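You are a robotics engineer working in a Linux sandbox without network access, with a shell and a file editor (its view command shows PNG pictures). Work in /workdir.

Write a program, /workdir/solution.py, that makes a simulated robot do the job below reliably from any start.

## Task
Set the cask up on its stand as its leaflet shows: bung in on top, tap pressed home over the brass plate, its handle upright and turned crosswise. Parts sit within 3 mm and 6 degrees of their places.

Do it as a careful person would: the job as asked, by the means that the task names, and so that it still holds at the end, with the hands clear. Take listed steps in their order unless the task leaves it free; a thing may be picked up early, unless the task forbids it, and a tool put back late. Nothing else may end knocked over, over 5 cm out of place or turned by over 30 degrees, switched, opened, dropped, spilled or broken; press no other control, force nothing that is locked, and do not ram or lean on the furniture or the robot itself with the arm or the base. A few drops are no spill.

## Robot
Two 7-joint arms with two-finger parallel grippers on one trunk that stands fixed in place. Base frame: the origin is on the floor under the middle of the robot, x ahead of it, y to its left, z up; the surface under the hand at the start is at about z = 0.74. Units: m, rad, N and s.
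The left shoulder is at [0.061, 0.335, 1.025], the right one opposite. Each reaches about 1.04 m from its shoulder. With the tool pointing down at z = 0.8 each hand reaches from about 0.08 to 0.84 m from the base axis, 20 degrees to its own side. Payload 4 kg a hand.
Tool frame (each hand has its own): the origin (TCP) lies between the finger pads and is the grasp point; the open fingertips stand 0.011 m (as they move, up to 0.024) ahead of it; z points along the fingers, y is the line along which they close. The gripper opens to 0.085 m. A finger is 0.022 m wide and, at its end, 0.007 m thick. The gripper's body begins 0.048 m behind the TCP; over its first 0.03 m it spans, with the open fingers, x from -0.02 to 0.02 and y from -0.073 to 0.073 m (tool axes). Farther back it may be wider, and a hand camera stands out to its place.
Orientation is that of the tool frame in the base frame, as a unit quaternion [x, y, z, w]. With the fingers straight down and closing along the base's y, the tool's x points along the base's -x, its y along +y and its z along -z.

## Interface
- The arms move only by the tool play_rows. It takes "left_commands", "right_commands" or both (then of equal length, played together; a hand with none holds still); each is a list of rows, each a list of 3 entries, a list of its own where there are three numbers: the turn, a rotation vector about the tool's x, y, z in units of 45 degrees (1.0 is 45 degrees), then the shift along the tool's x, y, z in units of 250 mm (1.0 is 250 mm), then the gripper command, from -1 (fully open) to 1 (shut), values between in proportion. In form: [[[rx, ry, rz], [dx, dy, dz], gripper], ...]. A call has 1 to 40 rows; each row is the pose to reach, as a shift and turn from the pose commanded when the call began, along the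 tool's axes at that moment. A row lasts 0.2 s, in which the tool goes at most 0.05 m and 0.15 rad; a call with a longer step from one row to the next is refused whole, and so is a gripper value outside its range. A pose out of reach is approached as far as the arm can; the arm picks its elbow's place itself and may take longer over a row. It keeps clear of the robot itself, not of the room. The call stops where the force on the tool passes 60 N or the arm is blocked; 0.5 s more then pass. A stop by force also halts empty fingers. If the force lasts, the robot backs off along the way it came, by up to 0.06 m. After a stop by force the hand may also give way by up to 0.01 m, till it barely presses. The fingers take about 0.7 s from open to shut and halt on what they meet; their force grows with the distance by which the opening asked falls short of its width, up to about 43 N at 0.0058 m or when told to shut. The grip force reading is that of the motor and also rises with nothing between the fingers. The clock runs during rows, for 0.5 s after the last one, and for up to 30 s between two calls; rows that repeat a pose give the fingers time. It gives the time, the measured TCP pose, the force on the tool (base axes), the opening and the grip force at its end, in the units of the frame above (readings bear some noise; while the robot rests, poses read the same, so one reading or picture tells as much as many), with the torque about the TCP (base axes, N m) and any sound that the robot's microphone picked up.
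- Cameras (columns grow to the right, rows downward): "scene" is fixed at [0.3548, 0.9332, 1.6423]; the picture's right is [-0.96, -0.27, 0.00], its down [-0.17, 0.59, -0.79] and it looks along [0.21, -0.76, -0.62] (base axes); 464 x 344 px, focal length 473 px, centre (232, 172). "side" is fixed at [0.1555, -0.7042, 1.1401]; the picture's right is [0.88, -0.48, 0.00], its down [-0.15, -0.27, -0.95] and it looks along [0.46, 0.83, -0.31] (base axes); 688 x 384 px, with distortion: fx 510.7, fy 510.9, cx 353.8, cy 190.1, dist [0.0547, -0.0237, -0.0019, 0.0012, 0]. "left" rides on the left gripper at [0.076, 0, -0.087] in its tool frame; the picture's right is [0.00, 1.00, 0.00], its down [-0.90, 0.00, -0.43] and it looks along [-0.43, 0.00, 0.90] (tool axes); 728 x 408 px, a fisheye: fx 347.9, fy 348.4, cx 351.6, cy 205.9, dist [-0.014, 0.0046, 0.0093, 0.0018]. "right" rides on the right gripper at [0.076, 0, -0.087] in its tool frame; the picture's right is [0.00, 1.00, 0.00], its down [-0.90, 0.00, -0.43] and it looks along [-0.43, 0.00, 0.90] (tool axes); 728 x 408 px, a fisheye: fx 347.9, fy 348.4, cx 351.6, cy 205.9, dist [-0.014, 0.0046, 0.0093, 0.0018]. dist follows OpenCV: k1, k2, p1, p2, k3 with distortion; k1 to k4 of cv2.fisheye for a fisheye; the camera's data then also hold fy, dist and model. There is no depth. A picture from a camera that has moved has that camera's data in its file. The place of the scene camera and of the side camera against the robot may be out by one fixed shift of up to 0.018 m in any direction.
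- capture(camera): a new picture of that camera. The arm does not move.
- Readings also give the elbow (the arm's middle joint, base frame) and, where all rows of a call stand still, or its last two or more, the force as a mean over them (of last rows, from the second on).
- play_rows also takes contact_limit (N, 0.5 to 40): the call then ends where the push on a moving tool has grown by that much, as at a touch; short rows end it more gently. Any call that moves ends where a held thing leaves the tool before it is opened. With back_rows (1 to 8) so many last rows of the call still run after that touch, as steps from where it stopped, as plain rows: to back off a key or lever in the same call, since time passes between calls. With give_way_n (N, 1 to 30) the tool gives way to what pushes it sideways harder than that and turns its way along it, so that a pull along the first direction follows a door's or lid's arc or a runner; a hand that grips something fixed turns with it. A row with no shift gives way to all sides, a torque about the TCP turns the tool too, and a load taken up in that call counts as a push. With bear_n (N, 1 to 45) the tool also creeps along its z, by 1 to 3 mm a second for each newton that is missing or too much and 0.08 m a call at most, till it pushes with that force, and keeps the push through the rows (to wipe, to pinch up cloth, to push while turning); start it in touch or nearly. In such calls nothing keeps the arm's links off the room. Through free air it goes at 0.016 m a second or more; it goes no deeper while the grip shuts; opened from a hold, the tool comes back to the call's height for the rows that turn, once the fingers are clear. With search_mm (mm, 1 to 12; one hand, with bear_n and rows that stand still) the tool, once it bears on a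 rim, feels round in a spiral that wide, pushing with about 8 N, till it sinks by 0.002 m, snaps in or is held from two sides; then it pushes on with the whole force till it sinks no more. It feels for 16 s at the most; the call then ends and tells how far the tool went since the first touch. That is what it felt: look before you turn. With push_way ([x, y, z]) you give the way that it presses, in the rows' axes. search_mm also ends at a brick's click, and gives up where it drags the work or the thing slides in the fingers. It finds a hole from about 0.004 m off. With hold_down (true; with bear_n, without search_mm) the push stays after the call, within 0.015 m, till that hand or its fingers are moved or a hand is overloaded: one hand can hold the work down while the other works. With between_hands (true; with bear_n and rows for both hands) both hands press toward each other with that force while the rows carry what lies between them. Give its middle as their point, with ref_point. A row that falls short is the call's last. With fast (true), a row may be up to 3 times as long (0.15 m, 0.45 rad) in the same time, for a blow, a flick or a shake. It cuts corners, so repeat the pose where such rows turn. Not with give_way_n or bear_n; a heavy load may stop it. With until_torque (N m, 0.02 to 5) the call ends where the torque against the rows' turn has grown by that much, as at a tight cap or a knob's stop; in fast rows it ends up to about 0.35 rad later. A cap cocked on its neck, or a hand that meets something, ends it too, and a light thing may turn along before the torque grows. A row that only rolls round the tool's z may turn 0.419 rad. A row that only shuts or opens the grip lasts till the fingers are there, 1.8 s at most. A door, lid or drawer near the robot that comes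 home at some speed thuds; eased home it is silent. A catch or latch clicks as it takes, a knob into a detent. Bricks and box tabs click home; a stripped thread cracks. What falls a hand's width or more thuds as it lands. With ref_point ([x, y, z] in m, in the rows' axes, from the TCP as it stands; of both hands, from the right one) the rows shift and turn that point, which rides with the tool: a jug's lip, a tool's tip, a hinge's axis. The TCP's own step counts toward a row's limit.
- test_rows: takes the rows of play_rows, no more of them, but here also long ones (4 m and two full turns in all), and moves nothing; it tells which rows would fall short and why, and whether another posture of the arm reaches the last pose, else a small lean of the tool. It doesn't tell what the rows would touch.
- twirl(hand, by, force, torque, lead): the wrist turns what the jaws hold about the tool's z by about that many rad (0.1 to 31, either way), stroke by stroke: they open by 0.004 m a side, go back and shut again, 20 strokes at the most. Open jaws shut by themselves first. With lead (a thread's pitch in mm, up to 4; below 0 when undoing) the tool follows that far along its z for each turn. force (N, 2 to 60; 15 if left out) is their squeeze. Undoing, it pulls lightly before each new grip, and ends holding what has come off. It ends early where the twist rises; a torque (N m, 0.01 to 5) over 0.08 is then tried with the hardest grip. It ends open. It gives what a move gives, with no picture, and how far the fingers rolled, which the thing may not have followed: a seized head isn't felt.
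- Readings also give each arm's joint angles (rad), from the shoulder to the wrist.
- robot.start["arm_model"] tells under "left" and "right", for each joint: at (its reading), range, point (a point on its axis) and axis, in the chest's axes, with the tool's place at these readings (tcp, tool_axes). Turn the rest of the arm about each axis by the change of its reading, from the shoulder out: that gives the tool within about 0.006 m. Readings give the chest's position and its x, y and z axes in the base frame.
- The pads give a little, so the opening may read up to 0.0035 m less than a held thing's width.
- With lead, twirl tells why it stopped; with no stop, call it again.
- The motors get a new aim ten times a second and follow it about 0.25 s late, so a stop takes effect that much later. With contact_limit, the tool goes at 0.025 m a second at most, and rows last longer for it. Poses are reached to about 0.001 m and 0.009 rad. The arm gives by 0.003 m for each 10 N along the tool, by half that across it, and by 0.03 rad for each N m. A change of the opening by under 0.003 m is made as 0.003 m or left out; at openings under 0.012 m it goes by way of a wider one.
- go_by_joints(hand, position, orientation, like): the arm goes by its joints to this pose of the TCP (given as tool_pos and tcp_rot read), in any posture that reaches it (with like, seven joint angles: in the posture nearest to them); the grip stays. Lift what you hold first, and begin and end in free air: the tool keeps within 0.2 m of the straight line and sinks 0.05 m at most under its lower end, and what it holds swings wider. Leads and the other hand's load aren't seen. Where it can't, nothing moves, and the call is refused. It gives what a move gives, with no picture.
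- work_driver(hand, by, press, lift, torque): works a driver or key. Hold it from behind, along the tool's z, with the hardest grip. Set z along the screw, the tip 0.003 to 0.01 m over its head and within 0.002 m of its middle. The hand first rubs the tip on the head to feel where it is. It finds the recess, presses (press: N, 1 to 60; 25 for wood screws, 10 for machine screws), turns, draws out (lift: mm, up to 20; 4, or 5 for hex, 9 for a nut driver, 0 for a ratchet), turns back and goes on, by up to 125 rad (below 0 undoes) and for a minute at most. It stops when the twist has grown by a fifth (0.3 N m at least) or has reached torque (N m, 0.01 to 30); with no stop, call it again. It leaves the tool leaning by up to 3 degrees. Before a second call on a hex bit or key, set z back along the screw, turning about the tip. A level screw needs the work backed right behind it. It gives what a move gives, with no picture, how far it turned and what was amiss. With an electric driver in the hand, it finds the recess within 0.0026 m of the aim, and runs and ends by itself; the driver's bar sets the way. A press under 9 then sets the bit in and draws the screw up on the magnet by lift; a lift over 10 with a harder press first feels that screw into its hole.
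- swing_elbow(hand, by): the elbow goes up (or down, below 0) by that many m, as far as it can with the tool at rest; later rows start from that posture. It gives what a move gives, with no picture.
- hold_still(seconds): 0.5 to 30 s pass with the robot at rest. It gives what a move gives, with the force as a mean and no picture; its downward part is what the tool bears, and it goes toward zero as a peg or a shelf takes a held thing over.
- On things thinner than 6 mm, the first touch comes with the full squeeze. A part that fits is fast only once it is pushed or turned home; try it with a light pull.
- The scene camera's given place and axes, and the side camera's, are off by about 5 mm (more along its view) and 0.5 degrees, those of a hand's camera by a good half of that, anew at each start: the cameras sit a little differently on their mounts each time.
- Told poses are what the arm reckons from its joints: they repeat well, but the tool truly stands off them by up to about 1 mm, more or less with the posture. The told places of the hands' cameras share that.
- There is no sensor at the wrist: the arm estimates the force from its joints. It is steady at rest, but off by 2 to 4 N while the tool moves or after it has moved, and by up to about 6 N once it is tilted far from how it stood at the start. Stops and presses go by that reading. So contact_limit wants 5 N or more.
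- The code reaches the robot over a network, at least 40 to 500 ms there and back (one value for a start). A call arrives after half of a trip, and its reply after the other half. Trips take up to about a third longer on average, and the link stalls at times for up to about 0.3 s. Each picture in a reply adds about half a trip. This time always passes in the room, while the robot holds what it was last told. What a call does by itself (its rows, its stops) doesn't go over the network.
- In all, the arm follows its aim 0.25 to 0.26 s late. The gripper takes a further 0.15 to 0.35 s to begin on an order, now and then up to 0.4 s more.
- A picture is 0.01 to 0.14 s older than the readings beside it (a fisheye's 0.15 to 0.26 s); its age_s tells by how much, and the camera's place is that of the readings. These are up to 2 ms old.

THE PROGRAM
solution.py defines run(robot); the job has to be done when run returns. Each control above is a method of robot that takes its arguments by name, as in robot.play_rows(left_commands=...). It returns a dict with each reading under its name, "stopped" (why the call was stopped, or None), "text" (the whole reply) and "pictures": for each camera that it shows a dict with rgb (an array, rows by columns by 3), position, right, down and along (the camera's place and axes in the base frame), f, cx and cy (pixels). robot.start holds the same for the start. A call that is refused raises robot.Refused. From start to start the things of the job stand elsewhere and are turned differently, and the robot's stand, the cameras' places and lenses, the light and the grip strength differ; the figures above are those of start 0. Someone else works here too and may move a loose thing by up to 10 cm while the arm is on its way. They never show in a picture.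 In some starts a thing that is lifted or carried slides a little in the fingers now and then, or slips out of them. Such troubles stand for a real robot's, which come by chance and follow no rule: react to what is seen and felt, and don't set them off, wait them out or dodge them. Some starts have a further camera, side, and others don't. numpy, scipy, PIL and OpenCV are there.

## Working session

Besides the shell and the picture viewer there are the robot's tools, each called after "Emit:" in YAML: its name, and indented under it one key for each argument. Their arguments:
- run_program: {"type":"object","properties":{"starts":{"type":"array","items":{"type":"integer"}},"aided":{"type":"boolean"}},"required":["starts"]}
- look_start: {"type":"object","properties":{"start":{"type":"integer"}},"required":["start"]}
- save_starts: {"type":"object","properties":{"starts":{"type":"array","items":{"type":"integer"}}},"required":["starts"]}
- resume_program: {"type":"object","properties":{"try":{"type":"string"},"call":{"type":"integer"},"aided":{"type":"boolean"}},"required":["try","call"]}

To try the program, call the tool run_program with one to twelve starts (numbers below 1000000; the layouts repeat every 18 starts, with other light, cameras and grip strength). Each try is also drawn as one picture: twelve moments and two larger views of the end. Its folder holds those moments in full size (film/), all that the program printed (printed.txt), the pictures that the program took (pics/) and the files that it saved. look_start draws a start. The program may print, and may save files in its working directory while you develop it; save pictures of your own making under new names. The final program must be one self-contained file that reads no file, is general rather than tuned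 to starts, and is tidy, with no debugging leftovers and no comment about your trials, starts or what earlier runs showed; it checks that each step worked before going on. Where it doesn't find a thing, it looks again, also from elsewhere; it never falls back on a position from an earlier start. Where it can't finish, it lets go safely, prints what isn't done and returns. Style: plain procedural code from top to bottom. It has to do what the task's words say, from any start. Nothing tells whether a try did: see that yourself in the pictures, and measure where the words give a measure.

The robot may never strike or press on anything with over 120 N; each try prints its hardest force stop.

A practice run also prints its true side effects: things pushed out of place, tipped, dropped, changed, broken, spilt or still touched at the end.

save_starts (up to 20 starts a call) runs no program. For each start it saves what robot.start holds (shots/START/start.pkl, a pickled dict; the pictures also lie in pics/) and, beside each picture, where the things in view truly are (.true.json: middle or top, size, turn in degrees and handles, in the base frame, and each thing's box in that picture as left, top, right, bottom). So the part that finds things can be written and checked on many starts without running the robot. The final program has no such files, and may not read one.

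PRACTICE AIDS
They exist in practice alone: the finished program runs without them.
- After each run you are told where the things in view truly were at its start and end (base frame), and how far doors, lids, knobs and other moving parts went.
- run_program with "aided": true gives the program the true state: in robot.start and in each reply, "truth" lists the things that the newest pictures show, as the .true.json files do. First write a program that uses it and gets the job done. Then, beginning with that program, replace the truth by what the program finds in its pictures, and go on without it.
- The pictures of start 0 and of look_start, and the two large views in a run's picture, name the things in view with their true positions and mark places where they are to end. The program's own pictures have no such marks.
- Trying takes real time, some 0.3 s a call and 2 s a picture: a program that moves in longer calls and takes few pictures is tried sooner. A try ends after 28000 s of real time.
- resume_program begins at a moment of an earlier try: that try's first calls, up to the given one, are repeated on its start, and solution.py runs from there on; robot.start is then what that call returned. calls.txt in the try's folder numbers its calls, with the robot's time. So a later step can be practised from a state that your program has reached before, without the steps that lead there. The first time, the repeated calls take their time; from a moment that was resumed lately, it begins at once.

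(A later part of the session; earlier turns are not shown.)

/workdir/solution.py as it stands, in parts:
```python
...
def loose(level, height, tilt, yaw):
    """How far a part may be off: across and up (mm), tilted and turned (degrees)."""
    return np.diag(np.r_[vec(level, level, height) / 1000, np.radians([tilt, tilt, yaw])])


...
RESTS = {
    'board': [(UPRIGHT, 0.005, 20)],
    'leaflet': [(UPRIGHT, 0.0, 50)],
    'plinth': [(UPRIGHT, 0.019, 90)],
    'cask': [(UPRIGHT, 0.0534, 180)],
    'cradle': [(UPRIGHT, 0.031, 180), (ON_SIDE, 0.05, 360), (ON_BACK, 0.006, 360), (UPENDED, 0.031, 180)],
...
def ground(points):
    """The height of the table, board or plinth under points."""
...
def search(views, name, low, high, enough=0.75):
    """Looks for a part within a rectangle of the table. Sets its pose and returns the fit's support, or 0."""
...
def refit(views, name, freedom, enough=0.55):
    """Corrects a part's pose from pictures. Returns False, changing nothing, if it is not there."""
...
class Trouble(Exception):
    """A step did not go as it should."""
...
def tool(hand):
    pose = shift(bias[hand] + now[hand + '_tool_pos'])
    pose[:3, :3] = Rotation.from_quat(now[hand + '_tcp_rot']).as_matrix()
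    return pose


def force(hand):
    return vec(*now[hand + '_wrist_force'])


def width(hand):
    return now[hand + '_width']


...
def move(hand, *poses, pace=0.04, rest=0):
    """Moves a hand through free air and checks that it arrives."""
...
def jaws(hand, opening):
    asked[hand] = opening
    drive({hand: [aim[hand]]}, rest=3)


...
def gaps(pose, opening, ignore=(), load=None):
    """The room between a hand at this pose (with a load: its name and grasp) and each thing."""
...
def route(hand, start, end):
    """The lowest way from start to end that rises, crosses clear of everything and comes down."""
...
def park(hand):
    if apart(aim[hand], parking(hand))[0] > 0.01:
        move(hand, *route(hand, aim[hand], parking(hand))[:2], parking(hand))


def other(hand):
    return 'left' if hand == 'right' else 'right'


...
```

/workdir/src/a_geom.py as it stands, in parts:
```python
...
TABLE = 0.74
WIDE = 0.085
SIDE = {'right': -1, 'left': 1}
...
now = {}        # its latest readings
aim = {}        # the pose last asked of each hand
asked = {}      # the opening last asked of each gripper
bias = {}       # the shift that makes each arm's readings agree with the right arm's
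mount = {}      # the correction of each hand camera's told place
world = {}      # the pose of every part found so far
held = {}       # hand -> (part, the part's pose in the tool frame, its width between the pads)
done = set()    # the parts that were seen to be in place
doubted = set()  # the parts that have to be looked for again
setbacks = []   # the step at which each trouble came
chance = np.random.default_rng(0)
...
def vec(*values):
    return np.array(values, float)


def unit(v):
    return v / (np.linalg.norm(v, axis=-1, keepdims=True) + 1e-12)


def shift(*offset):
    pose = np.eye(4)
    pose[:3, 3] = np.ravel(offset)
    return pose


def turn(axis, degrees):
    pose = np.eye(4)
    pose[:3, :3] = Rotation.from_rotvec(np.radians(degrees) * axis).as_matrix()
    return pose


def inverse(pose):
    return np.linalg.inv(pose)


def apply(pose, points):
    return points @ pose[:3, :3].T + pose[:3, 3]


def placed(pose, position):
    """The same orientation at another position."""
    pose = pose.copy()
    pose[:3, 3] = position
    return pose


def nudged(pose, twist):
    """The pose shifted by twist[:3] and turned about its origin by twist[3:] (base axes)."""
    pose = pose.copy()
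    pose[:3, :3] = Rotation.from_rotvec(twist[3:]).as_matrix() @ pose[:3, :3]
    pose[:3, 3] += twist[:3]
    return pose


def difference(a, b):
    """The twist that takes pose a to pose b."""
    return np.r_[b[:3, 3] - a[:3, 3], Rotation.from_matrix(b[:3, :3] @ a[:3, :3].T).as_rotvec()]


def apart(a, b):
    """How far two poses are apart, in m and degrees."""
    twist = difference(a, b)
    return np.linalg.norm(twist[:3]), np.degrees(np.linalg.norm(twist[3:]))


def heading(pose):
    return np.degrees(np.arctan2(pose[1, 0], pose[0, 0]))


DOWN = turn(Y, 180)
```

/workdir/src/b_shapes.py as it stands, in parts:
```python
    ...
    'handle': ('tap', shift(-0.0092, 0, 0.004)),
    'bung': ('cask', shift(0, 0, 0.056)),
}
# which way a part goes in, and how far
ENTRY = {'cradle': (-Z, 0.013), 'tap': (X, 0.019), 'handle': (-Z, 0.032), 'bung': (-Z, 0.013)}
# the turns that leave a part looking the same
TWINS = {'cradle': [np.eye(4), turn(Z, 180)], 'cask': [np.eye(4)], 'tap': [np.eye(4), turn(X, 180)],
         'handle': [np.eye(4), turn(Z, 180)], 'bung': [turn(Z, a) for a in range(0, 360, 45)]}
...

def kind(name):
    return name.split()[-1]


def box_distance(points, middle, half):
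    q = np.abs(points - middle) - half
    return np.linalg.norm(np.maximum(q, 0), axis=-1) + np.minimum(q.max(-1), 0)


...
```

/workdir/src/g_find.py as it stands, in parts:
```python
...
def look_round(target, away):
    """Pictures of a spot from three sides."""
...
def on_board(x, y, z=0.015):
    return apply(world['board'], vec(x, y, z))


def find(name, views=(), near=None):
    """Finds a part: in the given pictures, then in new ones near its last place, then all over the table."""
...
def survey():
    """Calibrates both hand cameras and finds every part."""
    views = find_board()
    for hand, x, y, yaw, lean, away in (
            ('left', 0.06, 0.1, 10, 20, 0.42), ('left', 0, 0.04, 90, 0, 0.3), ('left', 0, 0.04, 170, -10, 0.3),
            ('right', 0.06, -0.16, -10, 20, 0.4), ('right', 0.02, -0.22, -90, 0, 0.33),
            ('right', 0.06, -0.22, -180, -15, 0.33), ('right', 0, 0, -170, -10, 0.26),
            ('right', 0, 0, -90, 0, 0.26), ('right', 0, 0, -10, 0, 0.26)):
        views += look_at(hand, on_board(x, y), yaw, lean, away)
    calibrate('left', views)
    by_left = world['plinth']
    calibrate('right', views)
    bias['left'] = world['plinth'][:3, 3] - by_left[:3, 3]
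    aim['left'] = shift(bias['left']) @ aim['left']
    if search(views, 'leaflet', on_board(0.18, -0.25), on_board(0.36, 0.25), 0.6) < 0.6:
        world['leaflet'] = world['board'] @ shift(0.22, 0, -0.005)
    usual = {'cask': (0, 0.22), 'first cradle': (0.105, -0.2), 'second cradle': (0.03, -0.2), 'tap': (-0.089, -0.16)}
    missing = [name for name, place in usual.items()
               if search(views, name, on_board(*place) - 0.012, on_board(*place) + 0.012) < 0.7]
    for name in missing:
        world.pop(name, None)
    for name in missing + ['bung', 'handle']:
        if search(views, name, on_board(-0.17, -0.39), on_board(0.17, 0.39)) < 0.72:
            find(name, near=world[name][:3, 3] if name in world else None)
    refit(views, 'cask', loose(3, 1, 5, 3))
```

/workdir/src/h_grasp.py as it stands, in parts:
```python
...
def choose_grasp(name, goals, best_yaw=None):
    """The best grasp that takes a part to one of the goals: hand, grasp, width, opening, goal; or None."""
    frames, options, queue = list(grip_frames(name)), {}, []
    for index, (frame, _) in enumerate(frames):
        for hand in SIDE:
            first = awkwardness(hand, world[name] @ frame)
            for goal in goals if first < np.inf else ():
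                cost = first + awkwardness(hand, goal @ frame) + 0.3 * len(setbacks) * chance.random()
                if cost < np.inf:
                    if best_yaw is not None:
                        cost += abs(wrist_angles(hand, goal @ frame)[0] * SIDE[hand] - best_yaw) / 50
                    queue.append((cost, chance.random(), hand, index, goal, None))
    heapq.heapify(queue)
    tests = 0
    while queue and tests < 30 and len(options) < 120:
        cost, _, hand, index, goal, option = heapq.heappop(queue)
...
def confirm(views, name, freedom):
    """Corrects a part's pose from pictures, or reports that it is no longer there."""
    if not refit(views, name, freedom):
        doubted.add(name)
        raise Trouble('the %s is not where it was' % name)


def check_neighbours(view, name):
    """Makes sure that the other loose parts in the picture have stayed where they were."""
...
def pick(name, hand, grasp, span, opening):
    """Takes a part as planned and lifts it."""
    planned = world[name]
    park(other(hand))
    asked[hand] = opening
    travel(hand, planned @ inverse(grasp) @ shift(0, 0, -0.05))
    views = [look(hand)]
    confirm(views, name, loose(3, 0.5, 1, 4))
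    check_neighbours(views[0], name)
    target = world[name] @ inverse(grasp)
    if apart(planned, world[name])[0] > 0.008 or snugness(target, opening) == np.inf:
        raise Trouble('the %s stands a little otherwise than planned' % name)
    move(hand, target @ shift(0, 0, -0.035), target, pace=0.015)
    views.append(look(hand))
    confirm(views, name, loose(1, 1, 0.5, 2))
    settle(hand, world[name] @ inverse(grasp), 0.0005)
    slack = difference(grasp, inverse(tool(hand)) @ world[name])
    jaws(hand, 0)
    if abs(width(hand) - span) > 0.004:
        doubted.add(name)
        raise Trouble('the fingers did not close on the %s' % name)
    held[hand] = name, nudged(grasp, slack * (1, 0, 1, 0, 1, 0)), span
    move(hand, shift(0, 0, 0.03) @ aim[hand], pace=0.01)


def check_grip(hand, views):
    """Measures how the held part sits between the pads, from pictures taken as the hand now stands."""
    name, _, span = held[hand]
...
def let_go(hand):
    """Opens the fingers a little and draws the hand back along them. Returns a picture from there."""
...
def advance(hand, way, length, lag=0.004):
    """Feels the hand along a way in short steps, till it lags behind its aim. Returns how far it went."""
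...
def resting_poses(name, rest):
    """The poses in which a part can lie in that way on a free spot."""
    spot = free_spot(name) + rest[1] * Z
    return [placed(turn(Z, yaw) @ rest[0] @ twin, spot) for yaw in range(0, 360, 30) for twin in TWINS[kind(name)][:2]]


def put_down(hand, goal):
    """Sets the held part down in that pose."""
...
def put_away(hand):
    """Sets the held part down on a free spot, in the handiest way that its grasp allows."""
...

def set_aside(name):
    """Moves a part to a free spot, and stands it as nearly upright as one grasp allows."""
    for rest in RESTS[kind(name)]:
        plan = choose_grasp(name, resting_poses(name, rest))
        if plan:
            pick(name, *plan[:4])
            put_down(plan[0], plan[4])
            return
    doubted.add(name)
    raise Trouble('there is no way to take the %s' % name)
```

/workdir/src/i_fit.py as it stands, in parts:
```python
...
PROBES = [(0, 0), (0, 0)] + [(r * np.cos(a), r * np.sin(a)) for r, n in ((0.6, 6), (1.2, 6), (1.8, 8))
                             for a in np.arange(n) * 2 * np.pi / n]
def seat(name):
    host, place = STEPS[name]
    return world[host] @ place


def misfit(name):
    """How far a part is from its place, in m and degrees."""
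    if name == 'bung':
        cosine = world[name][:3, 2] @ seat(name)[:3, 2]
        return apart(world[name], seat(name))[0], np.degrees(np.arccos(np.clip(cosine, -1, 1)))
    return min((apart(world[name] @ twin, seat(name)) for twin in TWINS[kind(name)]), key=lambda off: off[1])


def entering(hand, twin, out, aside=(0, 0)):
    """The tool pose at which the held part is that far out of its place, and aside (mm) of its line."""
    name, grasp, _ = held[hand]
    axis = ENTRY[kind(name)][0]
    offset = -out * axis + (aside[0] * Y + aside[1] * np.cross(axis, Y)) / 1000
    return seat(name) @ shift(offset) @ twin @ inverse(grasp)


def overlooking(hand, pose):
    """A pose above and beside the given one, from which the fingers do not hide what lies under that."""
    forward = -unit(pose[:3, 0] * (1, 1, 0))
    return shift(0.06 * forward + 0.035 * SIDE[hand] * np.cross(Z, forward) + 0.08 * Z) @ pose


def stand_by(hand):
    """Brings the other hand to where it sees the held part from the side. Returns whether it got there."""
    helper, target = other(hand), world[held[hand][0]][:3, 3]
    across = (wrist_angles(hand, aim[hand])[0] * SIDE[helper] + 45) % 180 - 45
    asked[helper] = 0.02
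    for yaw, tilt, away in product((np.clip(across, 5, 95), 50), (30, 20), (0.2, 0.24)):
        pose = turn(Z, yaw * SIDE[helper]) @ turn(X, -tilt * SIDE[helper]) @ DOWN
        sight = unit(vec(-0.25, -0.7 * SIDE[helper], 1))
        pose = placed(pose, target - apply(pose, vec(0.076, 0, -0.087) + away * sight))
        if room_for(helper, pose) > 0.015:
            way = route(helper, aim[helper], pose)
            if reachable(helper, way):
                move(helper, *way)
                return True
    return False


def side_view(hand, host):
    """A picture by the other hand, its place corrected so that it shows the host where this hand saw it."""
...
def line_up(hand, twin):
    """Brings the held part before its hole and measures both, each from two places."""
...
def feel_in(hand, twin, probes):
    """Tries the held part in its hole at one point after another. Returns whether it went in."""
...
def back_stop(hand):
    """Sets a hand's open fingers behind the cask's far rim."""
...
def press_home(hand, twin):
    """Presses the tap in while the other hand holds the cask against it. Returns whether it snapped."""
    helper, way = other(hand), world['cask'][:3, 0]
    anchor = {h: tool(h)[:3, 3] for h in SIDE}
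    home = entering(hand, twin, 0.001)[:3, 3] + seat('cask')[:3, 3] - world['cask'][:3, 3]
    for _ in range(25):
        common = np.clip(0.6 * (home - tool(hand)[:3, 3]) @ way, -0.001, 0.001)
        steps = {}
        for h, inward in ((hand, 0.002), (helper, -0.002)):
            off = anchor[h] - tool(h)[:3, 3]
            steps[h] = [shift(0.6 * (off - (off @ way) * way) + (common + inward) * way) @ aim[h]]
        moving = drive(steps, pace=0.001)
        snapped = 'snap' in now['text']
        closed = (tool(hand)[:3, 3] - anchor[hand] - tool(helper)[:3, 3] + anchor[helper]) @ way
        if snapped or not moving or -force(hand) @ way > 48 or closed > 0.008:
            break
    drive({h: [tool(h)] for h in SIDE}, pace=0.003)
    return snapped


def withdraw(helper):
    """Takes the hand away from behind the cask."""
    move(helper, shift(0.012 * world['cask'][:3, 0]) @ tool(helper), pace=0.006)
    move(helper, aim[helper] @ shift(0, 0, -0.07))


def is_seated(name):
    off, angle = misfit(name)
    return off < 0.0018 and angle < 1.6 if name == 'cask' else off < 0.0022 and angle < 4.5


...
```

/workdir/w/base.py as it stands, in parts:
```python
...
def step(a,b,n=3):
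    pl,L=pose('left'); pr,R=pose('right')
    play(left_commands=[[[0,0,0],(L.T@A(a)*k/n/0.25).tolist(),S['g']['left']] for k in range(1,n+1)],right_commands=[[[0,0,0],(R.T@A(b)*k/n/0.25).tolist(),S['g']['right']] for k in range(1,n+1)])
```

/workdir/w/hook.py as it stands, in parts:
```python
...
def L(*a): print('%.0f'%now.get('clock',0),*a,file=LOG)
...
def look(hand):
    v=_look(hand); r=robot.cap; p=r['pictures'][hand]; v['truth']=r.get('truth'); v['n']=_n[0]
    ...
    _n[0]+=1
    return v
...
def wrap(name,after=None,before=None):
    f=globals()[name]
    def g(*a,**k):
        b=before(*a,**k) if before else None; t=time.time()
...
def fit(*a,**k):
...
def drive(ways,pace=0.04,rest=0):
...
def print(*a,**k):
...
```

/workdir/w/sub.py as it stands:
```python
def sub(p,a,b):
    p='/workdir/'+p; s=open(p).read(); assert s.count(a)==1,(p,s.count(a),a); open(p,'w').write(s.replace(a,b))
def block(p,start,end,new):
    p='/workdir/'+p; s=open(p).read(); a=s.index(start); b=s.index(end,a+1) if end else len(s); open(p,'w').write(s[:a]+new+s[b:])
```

```bash
cd /workdir; cat > src/j_cask.py <<'EOF'


# ---------------------------------------------------------------- carrying the cask

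def level(pose):
    """The cask's pose without its roll."""
    return placed(turn(Z, heading(pose)), pose[:3, 3])


def roll(pose):
    return np.degrees(np.arctan2(pose[2, 1], pose[2, 2]))


def cupping(frame, away):
    """The poses of both hands under the cask's flanks, that far from its axis."""
    return {hand: frame @ shift(0, side * away, -0.016) @ turn(X, -37 * side) @ turn(Z, 90 * side) @ DOWN
            for hand, side in SIDE.items()}


def shifted(change, poses):
    return {hand: change @ pose for hand, pose in poses.items()}


def move_both(*stages, pace=0.04):
    """Moves both hands in step. Where the cask slips between them, they press again and go on."""
    for _ in range(5):
        pressing = {hand: aim[hand][:3, 3] - tool(hand)[:3, 3] for hand in SIDE}
        if drive({hand: [stage[hand] for stage in stages] for hand in SIDE}, pace):
            return
        stopped = now['stopped']
        drive({hand: [shift(pressing[hand]) @ aim[hand]] for hand in SIDE}, 0.005)
        if 'left the tool' not in stopped:
            break
    raise Trouble('the arms were stopped: %s' % stopped)


def squeeze():
    """How hard the hands press toward each other."""
    return (force('left') - force('right')) @ unit(tool('left')[:3, 3] - tool('right')[:3, 3]) / 2


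def even_out(frame, tighter=0.0):
    """Corrects both aims till the hands stand evenly about the frame, or closes them in by tighter."""
    across = frame[:3, 1]
    errors = {hand: pose[:3, 3] - tool(hand)[:3, 3] for hand, pose in cupping(frame, 0).items()}
    common = 0 if tighter else (errors['left'] + errors['right']) @ across / 2
    move_both({hand: shift(errors[hand] + (common - side * tighter - errors[hand] @ across) * across) @ aim[hand]
               for hand, side in SIDE.items()}, pace=0.003)


def cupping_frame():
    """The lowest frame in which both hands have room under the cask; None after clearing a part away."""
    spin = np.clip(roll(world['cask']) / 2, -8, 8) if misfit('cask')[0] < 0.015 else 0
    options = []
    for higher, along in product((0, 0.005, 0.01), (0, 0.005, -0.005)):
        frame = level(world['cask']) @ turn(X, spin) @ shift(along, 0, higher)
        rooms = [gaps(shift(0, 0, up) @ pose, 0.036, ['cask'])
                 for pose in cupping(frame, 0.081).values() for up in (0, 0.03)]
        for name in STEPS:
            if name not in done and min(room.get(name, 1) for room in rooms) < 0.004:
                set_aside(name)
                return None
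        options.append((min(0.002, *[gap for room in rooms for gap in room.values()]) - 0.1 * higher - 0.1 * abs(along), frame))
    return max(options, key=lambda option: option[0])[1]


def cup_cask(frame):
    """Takes the cask between both hands. Returns the frame in which they hold it."""
    asked.update(left=0.036, right=0.036)
    planned = world['cask']
    above = shifted(shift(0, 0, 0.09), cupping(frame, 0.085))
    ways = {hand: route(hand, aim[hand], above[hand]) for hand in SIDE}
    move_both(*[{hand: ways[hand][k] for hand in SIDE} for k in range(3)])
    views = [look(hand) for hand in SIDE]
    confirm(views, 'cask', loose(3, 1, 5, 3))
    for view in views:
        check_neighbours(view, 'cask')
    if apart(level(planned), level(world['cask']))[0] > 0.005:
        raise Trouble('the cask lies a little otherwise than planned')
    frame, planned = level(world['cask']) @ inverse(level(planned)) @ frame, world['cask']
    move_both(shifted(shift(0, 0, 0.05), cupping(frame, 0.083)), cupping(frame, 0.081), pace=0.02)
    confirm([look(hand) for hand in SIDE], 'cask', loose(1, 0.5, 0.1, 0.3))
    if apart(planned, world['cask'])[0] > 0.004:
        raise Trouble('the cask has moved')
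    idle = squeeze()
    move_both(cupping(frame, 0.072), pace=0.003)
    for _ in range(10):
        even_out(frame, 0.0025)
        if squeeze() - idle > 14:
            return frame
    doubted.add('cask')
    raise Trouble('the hands did not meet the cask')


def bear(frame, change, pace=0.007):
    """Moves the cask and the frame in which the hands hold it. Returns the new frame and pictures from there."""
    move_both(shifted(change, aim), pace=pace)
    even_out(change @ frame)
    world['cask'] = change @ world['cask']
    views = [look(hand) for hand in SIDE]
    refit(views, 'cask', loose(3, 4, 2, 2))
    if squeeze() < 6:
        doubted.add('cask')
        raise Trouble('the cask has slipped out of the hands')
    return change @ frame, views


def toward_seat(frame, gap):
    """The change that brings the borne cask that high over its place, rolled upright as far as the hands can."""
    spin = np.clip(roll(frame) - roll(world['cask']), -10, 10) - roll(frame)
    return shift(0, 0, gap) @ level(seat('cask')) @ turn(X, spin) @ inverse(level(world['cask']))


def lay_down():
    """Lowers the cask till the hands no longer bear it, and takes them away."""
    borne, start = force('left')[2] + force('right')[2], tool('left')[2, 3] + tool('right')[2, 3]
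    for _ in range(60):
        move_both(shifted(shift(0, 0, -0.002), aim), pace=0.002)
        if force('left')[2] + force('right')[2] - borne > 7:
            break
    world['cask'] = shift(0, 0, (tool('left')[2, 3] + tool('right')[2, 3] - start) / 2) @ world['cask']
    across = unit((tool('left')[:3, 3] - tool('right')[:3, 3]) * (1, 1, 0))
    for away in (0.0005, 0.013):
        move_both({hand: shift(side * away * across) @ tool(hand) for hand, side in SIDE.items()}, pace=0.004)
    move_both({hand: shift(0.004 * side * across + 0.08 * Z) @ aim[hand] for hand, side in SIDE.items()}, pace=0.02)


def carry_cask():
    """Lifts the cask with both hands and lays it into the cradles, bung hole up."""
    frame = cupping_frame()
    if frame is None:
        return
    gap = 0.036 if misfit('cask')[0] > 0.015 else 0.008
    frame = cup_cask(frame)
    try:
        frame, views = bear(frame, shift(0, 0, seat('cask')[2, 3] + gap - world['cask'][2, 3]))
        for gap in (gap, 0.007, 0.004):
            frame, views = bear(frame, toward_seat(frame, gap), 0.007 if gap > 0.01 else 0.004)
            refit(views, 'plinth', loose(3, 0.5, 0.1, 1))
    finally:
        if squeeze() > 6:
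            lay_down()
    views = [look(hand) for hand in SIDE]
    confirm(views, 'cask', loose(2, 1, 4, 1))
    confirm(views, 'plinth', loose(2, 0.5, 0.1, 1))
    if not is_seated('cask'):
        raise Trouble('the cask does not lie right yet')
    done.add('cask')
EOF
cat > src/k_main.py <<'EOF'


# ---------------------------------------------------------------- the job

def back_off():
    """Frees both hands from whatever they were doing. A part stays held only where it hangs free."""
    for hand in SIDE:
        if hand in held:
            name, _, span = held[hand]
            jaws(hand, 0)
            if abs(width(hand) - span) > 0.004 or is_engaged(name):
                doubted.add(held.pop(hand)[0])
        if hand not in held and asked[hand] == 0:
            jaws(hand, min(WIDE, width(hand) + 0.009))
        if tool(hand)[2, 3] < 0.95:
            drive({hand: [tool(hand) @ shift(0, 0, -0.04)]}, pace=0.01)


def review(name):
    """Finds a part again whose place is in doubt: in its seat, where it was, or elsewhere."""
    if name not in world:
        find(name)
        return
    last = world[name]
    views = look_round(vec(*last[:2, 3], min(last[2, 3], 0.8)), 0.28)
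    if name in STEPS and np.linalg.norm(last[:3, 3] - seat(name)[:3, 3]) < 0.08:
        for host in ('plinth', 'cask', 'tap'):
            if host == 'plinth' or host in done:
                world[host] = seat(host) if host == 'tap' else world[host]
                refit(views, host, loose(5, 1, 0.1 if host == 'plinth' else 3, 3))
        for out in (0, 0.008) if name != 'cask' else (0,):
            world[name] = seat(name) @ shift(-out * ENTRY.get(kind(name), [Z])[0])
            if refit(views, name, loose(2, 3, 3, 4), 0.7):
                return
    world[name] = last
    if not refit(views, name, loose(3, 1, 2, 4), 0.72):
        done.discard(name)
        find(name, views, last[:3, 3])


def inspect():
    """Looks at the finished stand from three sides, and takes back the steps whose parts are off."""
    views = look_round(world['cask'][:3, 3] - 0.04 * world['cask'][:3, 0], 0.24)
    confirm(views, 'plinth', loose(2, 0.5, 0.1, 1))
    for name in ('cask', 'tap', 'handle', 'bung'):
        check_seat(views, name)


def next_step():
    """Does what is due. Returns whether the whole job was seen to be done."""
    if 'leaflet' not in world:
        survey()
    for name in STEPS:
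        if name in done and name != 'cask':
            world[name] = seat(name)
    for name in sorted(doubted):
        review(name)
        doubted.discard(name)
    for hand in list(held):
        put_away(hand)
    waiting = [name for name in STEPS if name not in done]
    strays = [name for name in waiting[1:] if name != 'cask' and not is_engaged(name)
              and ground(world[name][None, :3, 3])[0] > TABLE + 0.02]
    if strays:
        set_aside(strays[0])
    elif not waiting:
        inspect()
        return True
    elif waiting[0] == 'cask':
        carry_cask()
    else:
        fit_part(waiting[0])
    return False


def run(interface):
    global robot
    robot = interface
    note(robot.start)
    for hand in SIDE:
        bias[hand], mount[hand], asked[hand] = np.zeros(3), np.eye(4), WIDE
        aim[hand] = tool(hand)
    finished = False
    for _ in range(50):
        try:
            finished = next_step()
        except (Trouble, robot.Refused) as trouble:
            print('Trying again:', trouble)
            setbacks.append(len(done))
            back_off()
        if finished or setbacks.count(len(done)) > 9:
            break
    for action, hand in [(put_away, hand) for hand in held] + [(park, hand) for hand in SIDE]:
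        try:
            action(hand)
        except (Trouble, robot.Refused) as trouble:
            print(trouble)
            back_off()
    left_over = [name for name in STEPS if name not in done] or ['the last check']
    print('The cask is set up.' if finished else 'Not done: ' + ', '.join(left_over))
EOF
python3 - <<'EOF'
exec(open('w/sub.py').read())
sub('src/b_shapes.py',"shift(0, 0, 0.056)","shift(0, 0, 0.054)")
sub('src/b_shapes.py',"'bung': (-Z, 0.013)","'bung': (-Z, 0.015)")
sub('src/a_geom.py',"setbacks = []   # the step at which each trouble came","setbacks = []   # for each trouble, how many parts were in place when it came")
sub('src/h_grasp.py',"0.3 * len(setbacks) * chance.random()","0.4 * setbacks.count(len(done)) * chance.random()")
sub('src/h_grasp.py','''    """Takes a part as planned and lifts it."""''','''    """Takes hold of a part as planned."""''')
sub('src/h_grasp.py','''0, 1, 0, 1, 0)), span
    move(hand, shift(0, 0, 0.03) @ aim[hand], pace=0.01)
''','''0, 1, 0, 1, 0)), span


def lift(hand):
    move(hand, shift(0, 0, 0.035) @ aim[hand], pace=0.01)
''')
block('src/h_grasp.py','def set_aside',None,'''def set_aside(name):
    """Moves a part to a free spot, as nearly upright as one grasp allows; or else the part that hems it in."""
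    neighbours = sorted((np.linalg.norm(world[part][:3, 3] - world[name][:3, 3]), part)
                        for part in STEPS if part not in done and part != 'cask')
    for part in [part for away, part in neighbours if away < 0.1]:
        for rest in RESTS[kind(part)]:
            plan = choose_grasp(part, resting_poses(part, rest))
            if plan:
                pick(part, *plan[:4])
                lift(plan[0])
                put_down(plan[0], plan[4])
                return
    doubted.add(name)
    raise Trouble('there is no way to take the %s' % name)
''')
sub('src/g_find.py','''        if search(views, name, on_board(-0.17, -0.39), on_board(0.17, 0.39)) < 0.72:
            find(name, near=world[name][:3, 3] if name in world else None)
    refit(views, 'cask', loose(3, 1, 5, 3))''','''        if search(views, name, on_board(-0.2, -0.42), on_board(0.2, 0.42)) < 0.72:
            doubted.add(name)
    if 'cask' in world:
        refit(views, 'cask', loose(3, 1, 5, 3))''')
block('src/i_fit.py','def misfit','def entering','''def misfit(name):
    """How far a part is from its place, in m and degrees."""
    if name == 'bung':
        cosine = world[name][:3, 2] @ seat(name)[:3, 2]
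        return apart(world[name], seat(name))[0], np.degrees(np.arccos(np.clip(cosine, -1, 1)))
    return min((apart(world[name] @ twin, seat(name)) for twin in TWINS[kind(name)]), key=lambda off: off[1])


def is_seated(name):
    """Whether a part sits well within what is allowed; the cask is judged where the other parts join it."""
    off, angle = misfit(name)
    if name == 'cask':
        joints = vec((-0.088, 0, 0), (0, 0, 0.054), (0, 0, 0))
        off = np.linalg.norm(apply(world[name], joints) - apply(seat(name), joints), axis=1).max()
    ease = min(4, setbacks.count(len(done) - (name in done)))
    return off < 0.002 + 0.00015 * ease and angle < 3.5 + 0.3 * ease


def is_engaged(name):
    """Whether a part sticks in its hole, wholly or in part."""
    axis, depth = ENTRY[kind(name)]
    offset = apply(inverse(seat(name)), world[name][:3, 3])
    return (-0.004 < -offset @ axis < depth - 0.002 and np.linalg.norm(np.cross(offset, axis)) < 0.004
            and world[name][:3, :3] @ axis @ (seat(name)[:3, :3] @ axis) > 0.97)


def check_seat(views, name):
    """Measures a part in its place. Takes its step back if it does not sit right."""
    if name == 'cask':
        confirm(views, name, loose(2, 0.5, 2, 1))
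    else:
        world[name] = seat(name)
        along, about = np.abs(ENTRY[kind(name)][0]), np.abs(ENTRY[kind(name)][0]) * (name in ('tap', 'handle'))
        confirm(views, name, np.diag(np.r_[0.0007 + 0.0025 * along, 0.012 + 0.09 * about]))
    if not is_seated(name):
        done.discard(name)
        raise Trouble('the %s does not sit right' % name)


''')
block('src/i_fit.py','def is_seated(name):\n    off, angle',None,'''def insert(hand, twin):
    """Brings the held part into its hole, with the other hand behind the cask if it is the tap."""
    name = held[hand][0]
    lift(hand)
    for probes in (PROBES[:4], PROBES[:8], PROBES[8:14], PROBES[14:]):
        line_up(hand, twin)
        if name == 'tap':
            back_stop(other(hand))
        if feel_in(hand, twin, probes):
            return
        if name == 'tap':
            withdraw(other(hand))
        park(other(hand))
        move(hand, entering(hand, twin, ENTRY[kind(name)][1] + 0.014), pace=0.01)
    raise Trouble('the %s does not go into its hole' % name)


def set_right(hand, twin):
    """Turns a held part that is in its hole already to its place, and feels it home."""
    name = held[hand][0]
    axis = ENTRY[kind(name)][0]
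    way = seat(name)[:3, :3] @ axis
    if name == 'tap':
        back_stop(other(hand))
    twist = difference(world[name], seat(name) @ twin)
    turned = nudged(world[name], np.r_[0, 0, 0, (twist[3:] @ way) * way]) @ inverse(held[hand][1])
    drive({hand: [nudged(aim[hand], difference(tool(hand), turned))]}, pace=0.005)
    advance(hand, way, max(0, twist[:3] @ way) + 0.004)


def fit_part(name):
    """Takes a part and puts it into its place, or sets it right where it is in its hole already."""
    host, engaged = STEPS[name][0], name in ('tap', 'handle') and is_engaged(name)
    goals = [seat(name) @ twin for twin in TWINS[kind(name)]]
    if engaged:
        goals = [min(goals, key=lambda goal: apart(goal, world[name])[1])]
    plan = choose_grasp(name, goals, 90 if kind(name) == 'cradle' else 5)
    if not plan and engaged:
        doubted.update((host, name))
        raise Trouble('there is no way to take the %s' % name)
    if not plan:
        set_aside(name)
        return
    hand, twin = plan[0], inverse(seat(name)) @ plan[4]
    pick(name, *plan[:4])
    (set_right if engaged else insert)(hand, twin)
    if name == 'tap':
        if press_home(hand, twin):
            snapped.add(name)
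        withdraw(other(hand))
    park(other(hand))
    drive({hand: [tool(hand)]}, pace=0.003)
    views = [let_go(hand)]
    move(hand, shift(0, 0, 0.03) @ aim[hand], overlooking(hand, shift(0, 0, -0.04) @ aim[hand]), pace=0.025)
    views.append(look(hand))
    for thing in dict.fromkeys(('plinth', host)):
        confirm(views, thing, loose(2, 0.5, 0.1 if thing == 'plinth' else 2, 1))
    check_seat(views, name)
    if name == 'tap' and name not in snapped and setbacks.count(len(done)) < 3:
        raise Trouble('the tap has not snapped home')
    done.add(name)
    if host == 'cask' and not is_seated(host):
        done.discard(host)
''')
sub('src/a_geom.py',"doubted = set()","snapped = set()  # the parts that were heard to snap home\ndoubted = set()")
sub('src/i_fit.py',"""        snapped = 'snap' in now['text']
""","""        heard = 'snap' in now['text']
""")
sub('src/i_fit.py',"if snapped or not moving","if heard or not moving")
sub('src/i_fit.py',"    return snapped\n","    return heard\n")
EOF
cat >> w/hook.py <<'EOF'
def truth_line(v):
    T={}
    for t in v.get('truth') or []: T.setdefault(t['name'].split()[-1][:4],[]).append(t)
    if 'plin' not in T: return ''
    B=T['plin'][0]['centre']
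    return 'B %s y%.0f | '%([round(c*1000) for c in B[:2]],T['plin'][0]['yaw'])+' '.join('%s%s y%.0f t%.0f'%(n,[round((c-b)*1000) for c,b in zip(t['centre'],B[:2]+[0])],t['yaw'],t['tilt']) for n in ('cask','tap','hand','bung') for t in T.get(n,[]) if np.linalg.norm(np.subtract(t['centre'],B))<0.17 and t['centre'][2]>0.82)
wrap('check_seat',lambda o,b,t,views,name:'SEATED %s %s'%(name,truth_line(views[-1])))
_ph=press_home
def press_home(hand,twin):
    FS.clear(); o=_ph(hand,twin); L('PRESS snap',o,'forces',FS[-5:]); return o
FS=[]
_note=note
def note(r):
    _note(r)
    if 'left_wrist_force' in r: FS.append((round(r['right_wrist_force'][0]),round(r['left_wrist_force'][0])))
EOF
w/mk.sh w/hook.py; python3 -m pyflakes solution.py 2>/dev/null | head
```

```text
(no output)
```

```bash
cd /workdir; python3 - <<'EOF'
exec(open('w/sub.py').read())
sub('src/a_geom.py',"setbacks = []   # for each trouble, how many parts were in place when it came","setbacks = []   # for each trouble, the step that was due")
sub('src/h_grasp.py',"setbacks.count(len(done))","setbacks.count(due())")
sub('src/i_fit.py',"setbacks.count(len(done) - (name in done))","setbacks.count(name)")
sub('src/i_fit.py',"setbacks.count(len(done)) < 3","setbacks.count(name) < 3")
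sub('src/k_main.py',"setbacks.append(len(done))","setbacks.append(due())")
sub('src/k_main.py',"setbacks.count(len(done)) > 9","setbacks.count(due()) > 9")
sub('src/b_shapes.py','''def kind(name):
    return name.split()[-1]
''','''def kind(name):
    return name.split()[-1]


def due():
    """The first step that is still to do."""
    return next((name for name in STEPS if name not in done), 'last check')
''')
block('src/k_main.py','def review','def inspect','''def find_in_place(views, name):
    """Looks for a part in its place, where it may stand out or be turned. Returns whether it is there."""
    axis = ENTRY.get(kind(name), [Z])[0]
    best = 0, world[name]
    for out, angle in product((0, 0.008), range(0, 180, 20) if name in ('tap', 'handle') else (0,)):
        world[name] = seat(name) @ shift(-out * axis) @ turn(axis, angle)
        best = max(best, (fit(views, {name: loose(2, 3, 4, 6)}, (9, 6, 4, 2, 2))[name], world[name]),
                   key=lambda result: result[0])
    world[name] = best[1]
    return refit(views, name, loose(1, 1, 3, 2), 0.7)


def review(name):
    """Finds a part again whose place is in doubt: in its place, where it was, or elsewhere."""
    if name not in world:
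        find(name)
        return
    last = world[name]
    views = look_round(vec(*last[:2, 3], min(last[2, 3], 0.8)), 0.28)
    if name in STEPS and np.linalg.norm(last[:3, 3] - seat(name)[:3, 3]) < 0.08:
        for host in ('plinth', 'cask', 'tap'):
            if host != name and (host == 'plinth' or host in done):
                refit(views, host, loose(5, 1, 0.1 if host == 'plinth' else 3, 3))
        if find_in_place(views, name):
            if not is_seated(name):
                done.discard(name)
            return
    world[name] = last
    done.discard(name)
    if not refit(views, name, loose(3, 1, 2, 4), 0.72):
        find(name, views, last[:3, 3])


''')
sub('src/k_main.py',"""    left_over = [name for name in STEPS if name not in done] or ['the last check']
    print('The cask is set up.' if finished else 'Not done: ' + ', '.join(left_over))""","""    left_over = [name for name in STEPS if name not in done] + ['last check']
    print('The cask is set up.' if finished else 'Not done: ' + ', '.join(left_over))""")
EOF
w/mk.sh w/hook.py
```

```text
(no output)
```

Emit:
run_program:
  starts: [0,1,2,3]
  aided: true

```text
start 0: the program ran to its end; ended at 958 s after 903 calls; force stops 0; side effects: none; picture: runs/021_start0/film.png
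truly, at the start (base frame, m): cask cradle middle [0.589, -0.2, 0.781], turned -90.0 degrees; cask cradle middle [0.664, -0.2, 0.781], turned -90.0 degrees; small oak cask middle [0.559, 0.22, 0.803], turned -90.0 degrees; tap handle middle [0.421, 0.03, 0.775], turned -105.0 degrees; wooden bung middle [0.603, -0.286, 0.765], turned 48.0 degrees; wooden cask tap middle [0.47, -0.16, 0.761], turned -90.0 degrees; cask plinth middle [0.559, 0.0, 0.759], turned -90.0 degrees; cask work board middle [0.559, 0.0, 0.756], turned -90.0 degrees
truly, at the end (base frame, m): cask cradle middle [0.549, 0.002, 0.786], turned -90.0 degrees; cask cradle middle [0.629, 0.002, 0.786], turned -90.0 degrees; small oak cask middle [0.589, 0.002, 0.848], turned 90.0 degrees; tap handle middle [0.421, 0.03, 0.775], turned -105.0 degrees; wooden bung middle [0.603, -0.286, 0.765], turned 48.0 degrees; wooden cask tap middle [0.47, -0.16, 0.761], turned -90.0 degrees; chocolate carton middle [0.484, 0.745, 0.75], turned -90.0 degrees
Trying again: the cask is not where it was
Trying again: the cask is not where it was
Trying again: the cask is not where it was
Trying again: the cask is not where it was
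Trying again: the cask is not where it was
Trying again: the cask is not where it was
Trying again: the cask is not where it was
Trying again: the cask is not where it was
Trying again: the cask does not lie right yet
Trying again: the cask is not where it was
Not done: cask, tap, handle, bung, last check
958 s robot, 1039 s real, done 2 setbacks ['cask', 'cask', 'cask', 'cask', 'cask', 'cask', 'cask', 'cask', 'cask', 'cask']

start 1: the program ran to its end; ended at 766 s after 599 calls; force stops 0; side effects: none; picture: runs/021_start1/film.png
truly, at the start (base frame, m): cask cradle middle [0.489, -0.2, 0.781], turned -90.0 degrees; cask cradle middle [0.564, -0.2, 0.781], turned -90.0 degrees; small oak cask middle [0.459, 0.22, 0.803], turned -90.0 degrees; tap handle middle [0.478, -0.32, 0.775], turned -168.0 degrees; wooden bung middle [0.472, -0.116, 0.765], turned -151.0 degrees; wooden cask tap middle [0.37, -0.16, 0.761], turned -90.0 degrees; cask plinth middle [0.459, 0.0, 0.759], turned -90.0 degrees; cask work board middle [0.459, 0.0, 0.756], turned -90.0 degrees; cask leaflet middle [0.775, 0.044, 0.873], turned -82.0 degrees
truly, at the end (base frame, m): cask cradle middle [0.449, 0.001, 0.786], turned -90.0 degrees; cask cradle middle [0.529, 0.001, 0.786], turned -90.0 degrees; small oak cask middle [0.488, 0.001, 0.848], turned -90.0 degrees; tap handle middle [0.478, -0.32, 0.775], turned -168.0 degrees; wooden bung middle [0.472, -0.116, 0.765], turned -151.0 degrees; wooden cask tap middle [0.37, -0.16, 0.761], turned -90.0 degrees; chocolate carton middle [0.384, 0.745, 0.75], turned -90.0 degrees
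Trying again: the right arm was stopped: stopped in row 5 (right hand): the held thing left the tool; the commanded pose is now the measured one
Trying again: the hands did not meet the cask
Trying again: the hands did not meet the cask
Trying again: the hands did not meet the cask
Trying again: the cask is not where it was
Trying again: the hands did not meet the cask
Trying again: the cask is not where it was
Trying again: the hands did not meet the cask
Trying again: the hands did not meet the cask
Trying again: the cask has slipped out of the hands
Trying again: the hands did not meet the cask
Not done: cask, tap, handle, bung, last check
766 s robot, 697 s real, done 2 setbacks ['second cradle', 'cask', 'cask', 'cask', 'cask', 'cask', 'cask', 'cask', 'cask', 'cask', 'cask']

start 2: the program ran to its end; ended at 1048 s after 909 calls; force stops 0; side effects: none; picture: runs/021_start2/film.png
truly, at the start (base frame, m): cask cradle middle [0.489, -0.15, 0.781], turned -90.0 degrees; cask cradle middle [0.564, -0.15, 0.781], turned -90.0 degrees; small oak cask middle [0.459, 0.27, 0.803], turned -90.0 degrees; tap handle middle [0.397, -0.345, 0.765], turned 135.0 degrees; wooden bung middle [0.446, -0.26, 0.765], turned 144.0 degrees; wooden cask tap middle [0.37, -0.11, 0.761], turned -90.0 degrees; cask leaflet middle [0.748, 0.17, 0.873], turned -92.0 degrees; cask plinth middle [0.459, 0.05, 0.759], turned -90.0 degrees; cask work board middle [0.459, 0.05, 0.756], turned -90.0 degrees
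truly, at the end (base frame, m): cask cradle middle [0.448, 0.051, 0.786], turned -90.0 degrees; cask cradle middle [0.529, 0.052, 0.786], turned -90.0 degrees; small oak cask middle [0.477, 0.051, 0.848], turned -89.0 degrees; tap handle middle [0.397, -0.345, 0.765], turned 135.0 degrees; wooden bung middle [0.446, -0.26, 0.765], turned 144.0 degrees; wooden cask tap middle [0.37, -0.11, 0.761], turned -90.0 degrees
Trying again: the cask is not where it was
Trying again: the cask does not lie right yet
Trying again: the cask is not where it was
Trying again: the cask is not where it was
Trying again: the cask is not where it was
Trying again: the cask is not where it was
Trying again: the cask is not where it was
Trying again: the cask is not where it was
Trying again: the cask is nowhere to be seen
Trying again: the cask is nowhere to be seen
Not done: cask, tap, handle, bung, last check
1048 s robot, 1043 s real, done 2 setbacks ['cask', 'cask', 'cask', 'cask', 'cask', 'cask', 'cask', 'cask', 'cask', 'cask']

start 3: the program ran to its end; ended at 816 s after 617 calls; force stops 0; side effects: none; picture: runs/021_start3/film.png
truly, at the start (base frame, m): cask cradle middle [0.539, -0.15, 0.781], turned -90.0 degrees; cask cradle middle [0.614, -0.15, 0.781], turned -90.0 degrees; small oak cask middle [0.509, 0.27, 0.803], turned -90.0 degrees; tap handle middle [0.543, -0.302, 0.775], turned -5.0 degrees; wooden bung middle [0.596, -0.27, 0.765], turned 85.0 degrees; wooden cask tap middle [0.42, -0.11, 0.761], turned -90.0 degrees; cask plinth middle [0.509, 0.05, 0.759], turned -90.0 degrees; cask work board middle [0.509, 0.05, 0.756], turned -90.0 degrees
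truly, at the end (base frame, m): cask cradle middle [0.499, 0.05, 0.786], turned -90.0 degrees; cask cradle middle [0.58, 0.05, 0.786], turned -90.0 degrees; small oak cask middle [0.537, 0.05, 0.848], turned -90.0 degrees; tap handle middle [0.543, -0.302, 0.775], turned -5.0 degrees; wooden bung middle [0.596, -0.27, 0.765], turned 85.0 degrees; wooden cask tap middle [0.42, -0.11, 0.761], turned -90.0 degrees
Trying again: the hands did not meet the cask
Trying again: the hands did not meet the cask
Trying again: the cask has slipped out of the hands
Trying again: the cask is not where it was
Trying again: the cask is not where it was
Trying again: the hands did not meet the cask
Trying again: the hands did not meet the cask
Trying again: the cask is not where it was
Trying again: the hands did not meet the cask
Trying again: the hands did not meet the cask
Not done: cask, tap, handle, bung, last check
816 s robot, 750 s real, done 2 setbacks ['cask', 'cask', 'cask', 'cask', 'cask', 'cask', 'cask', 'cask', 'cask', 'cask']
```

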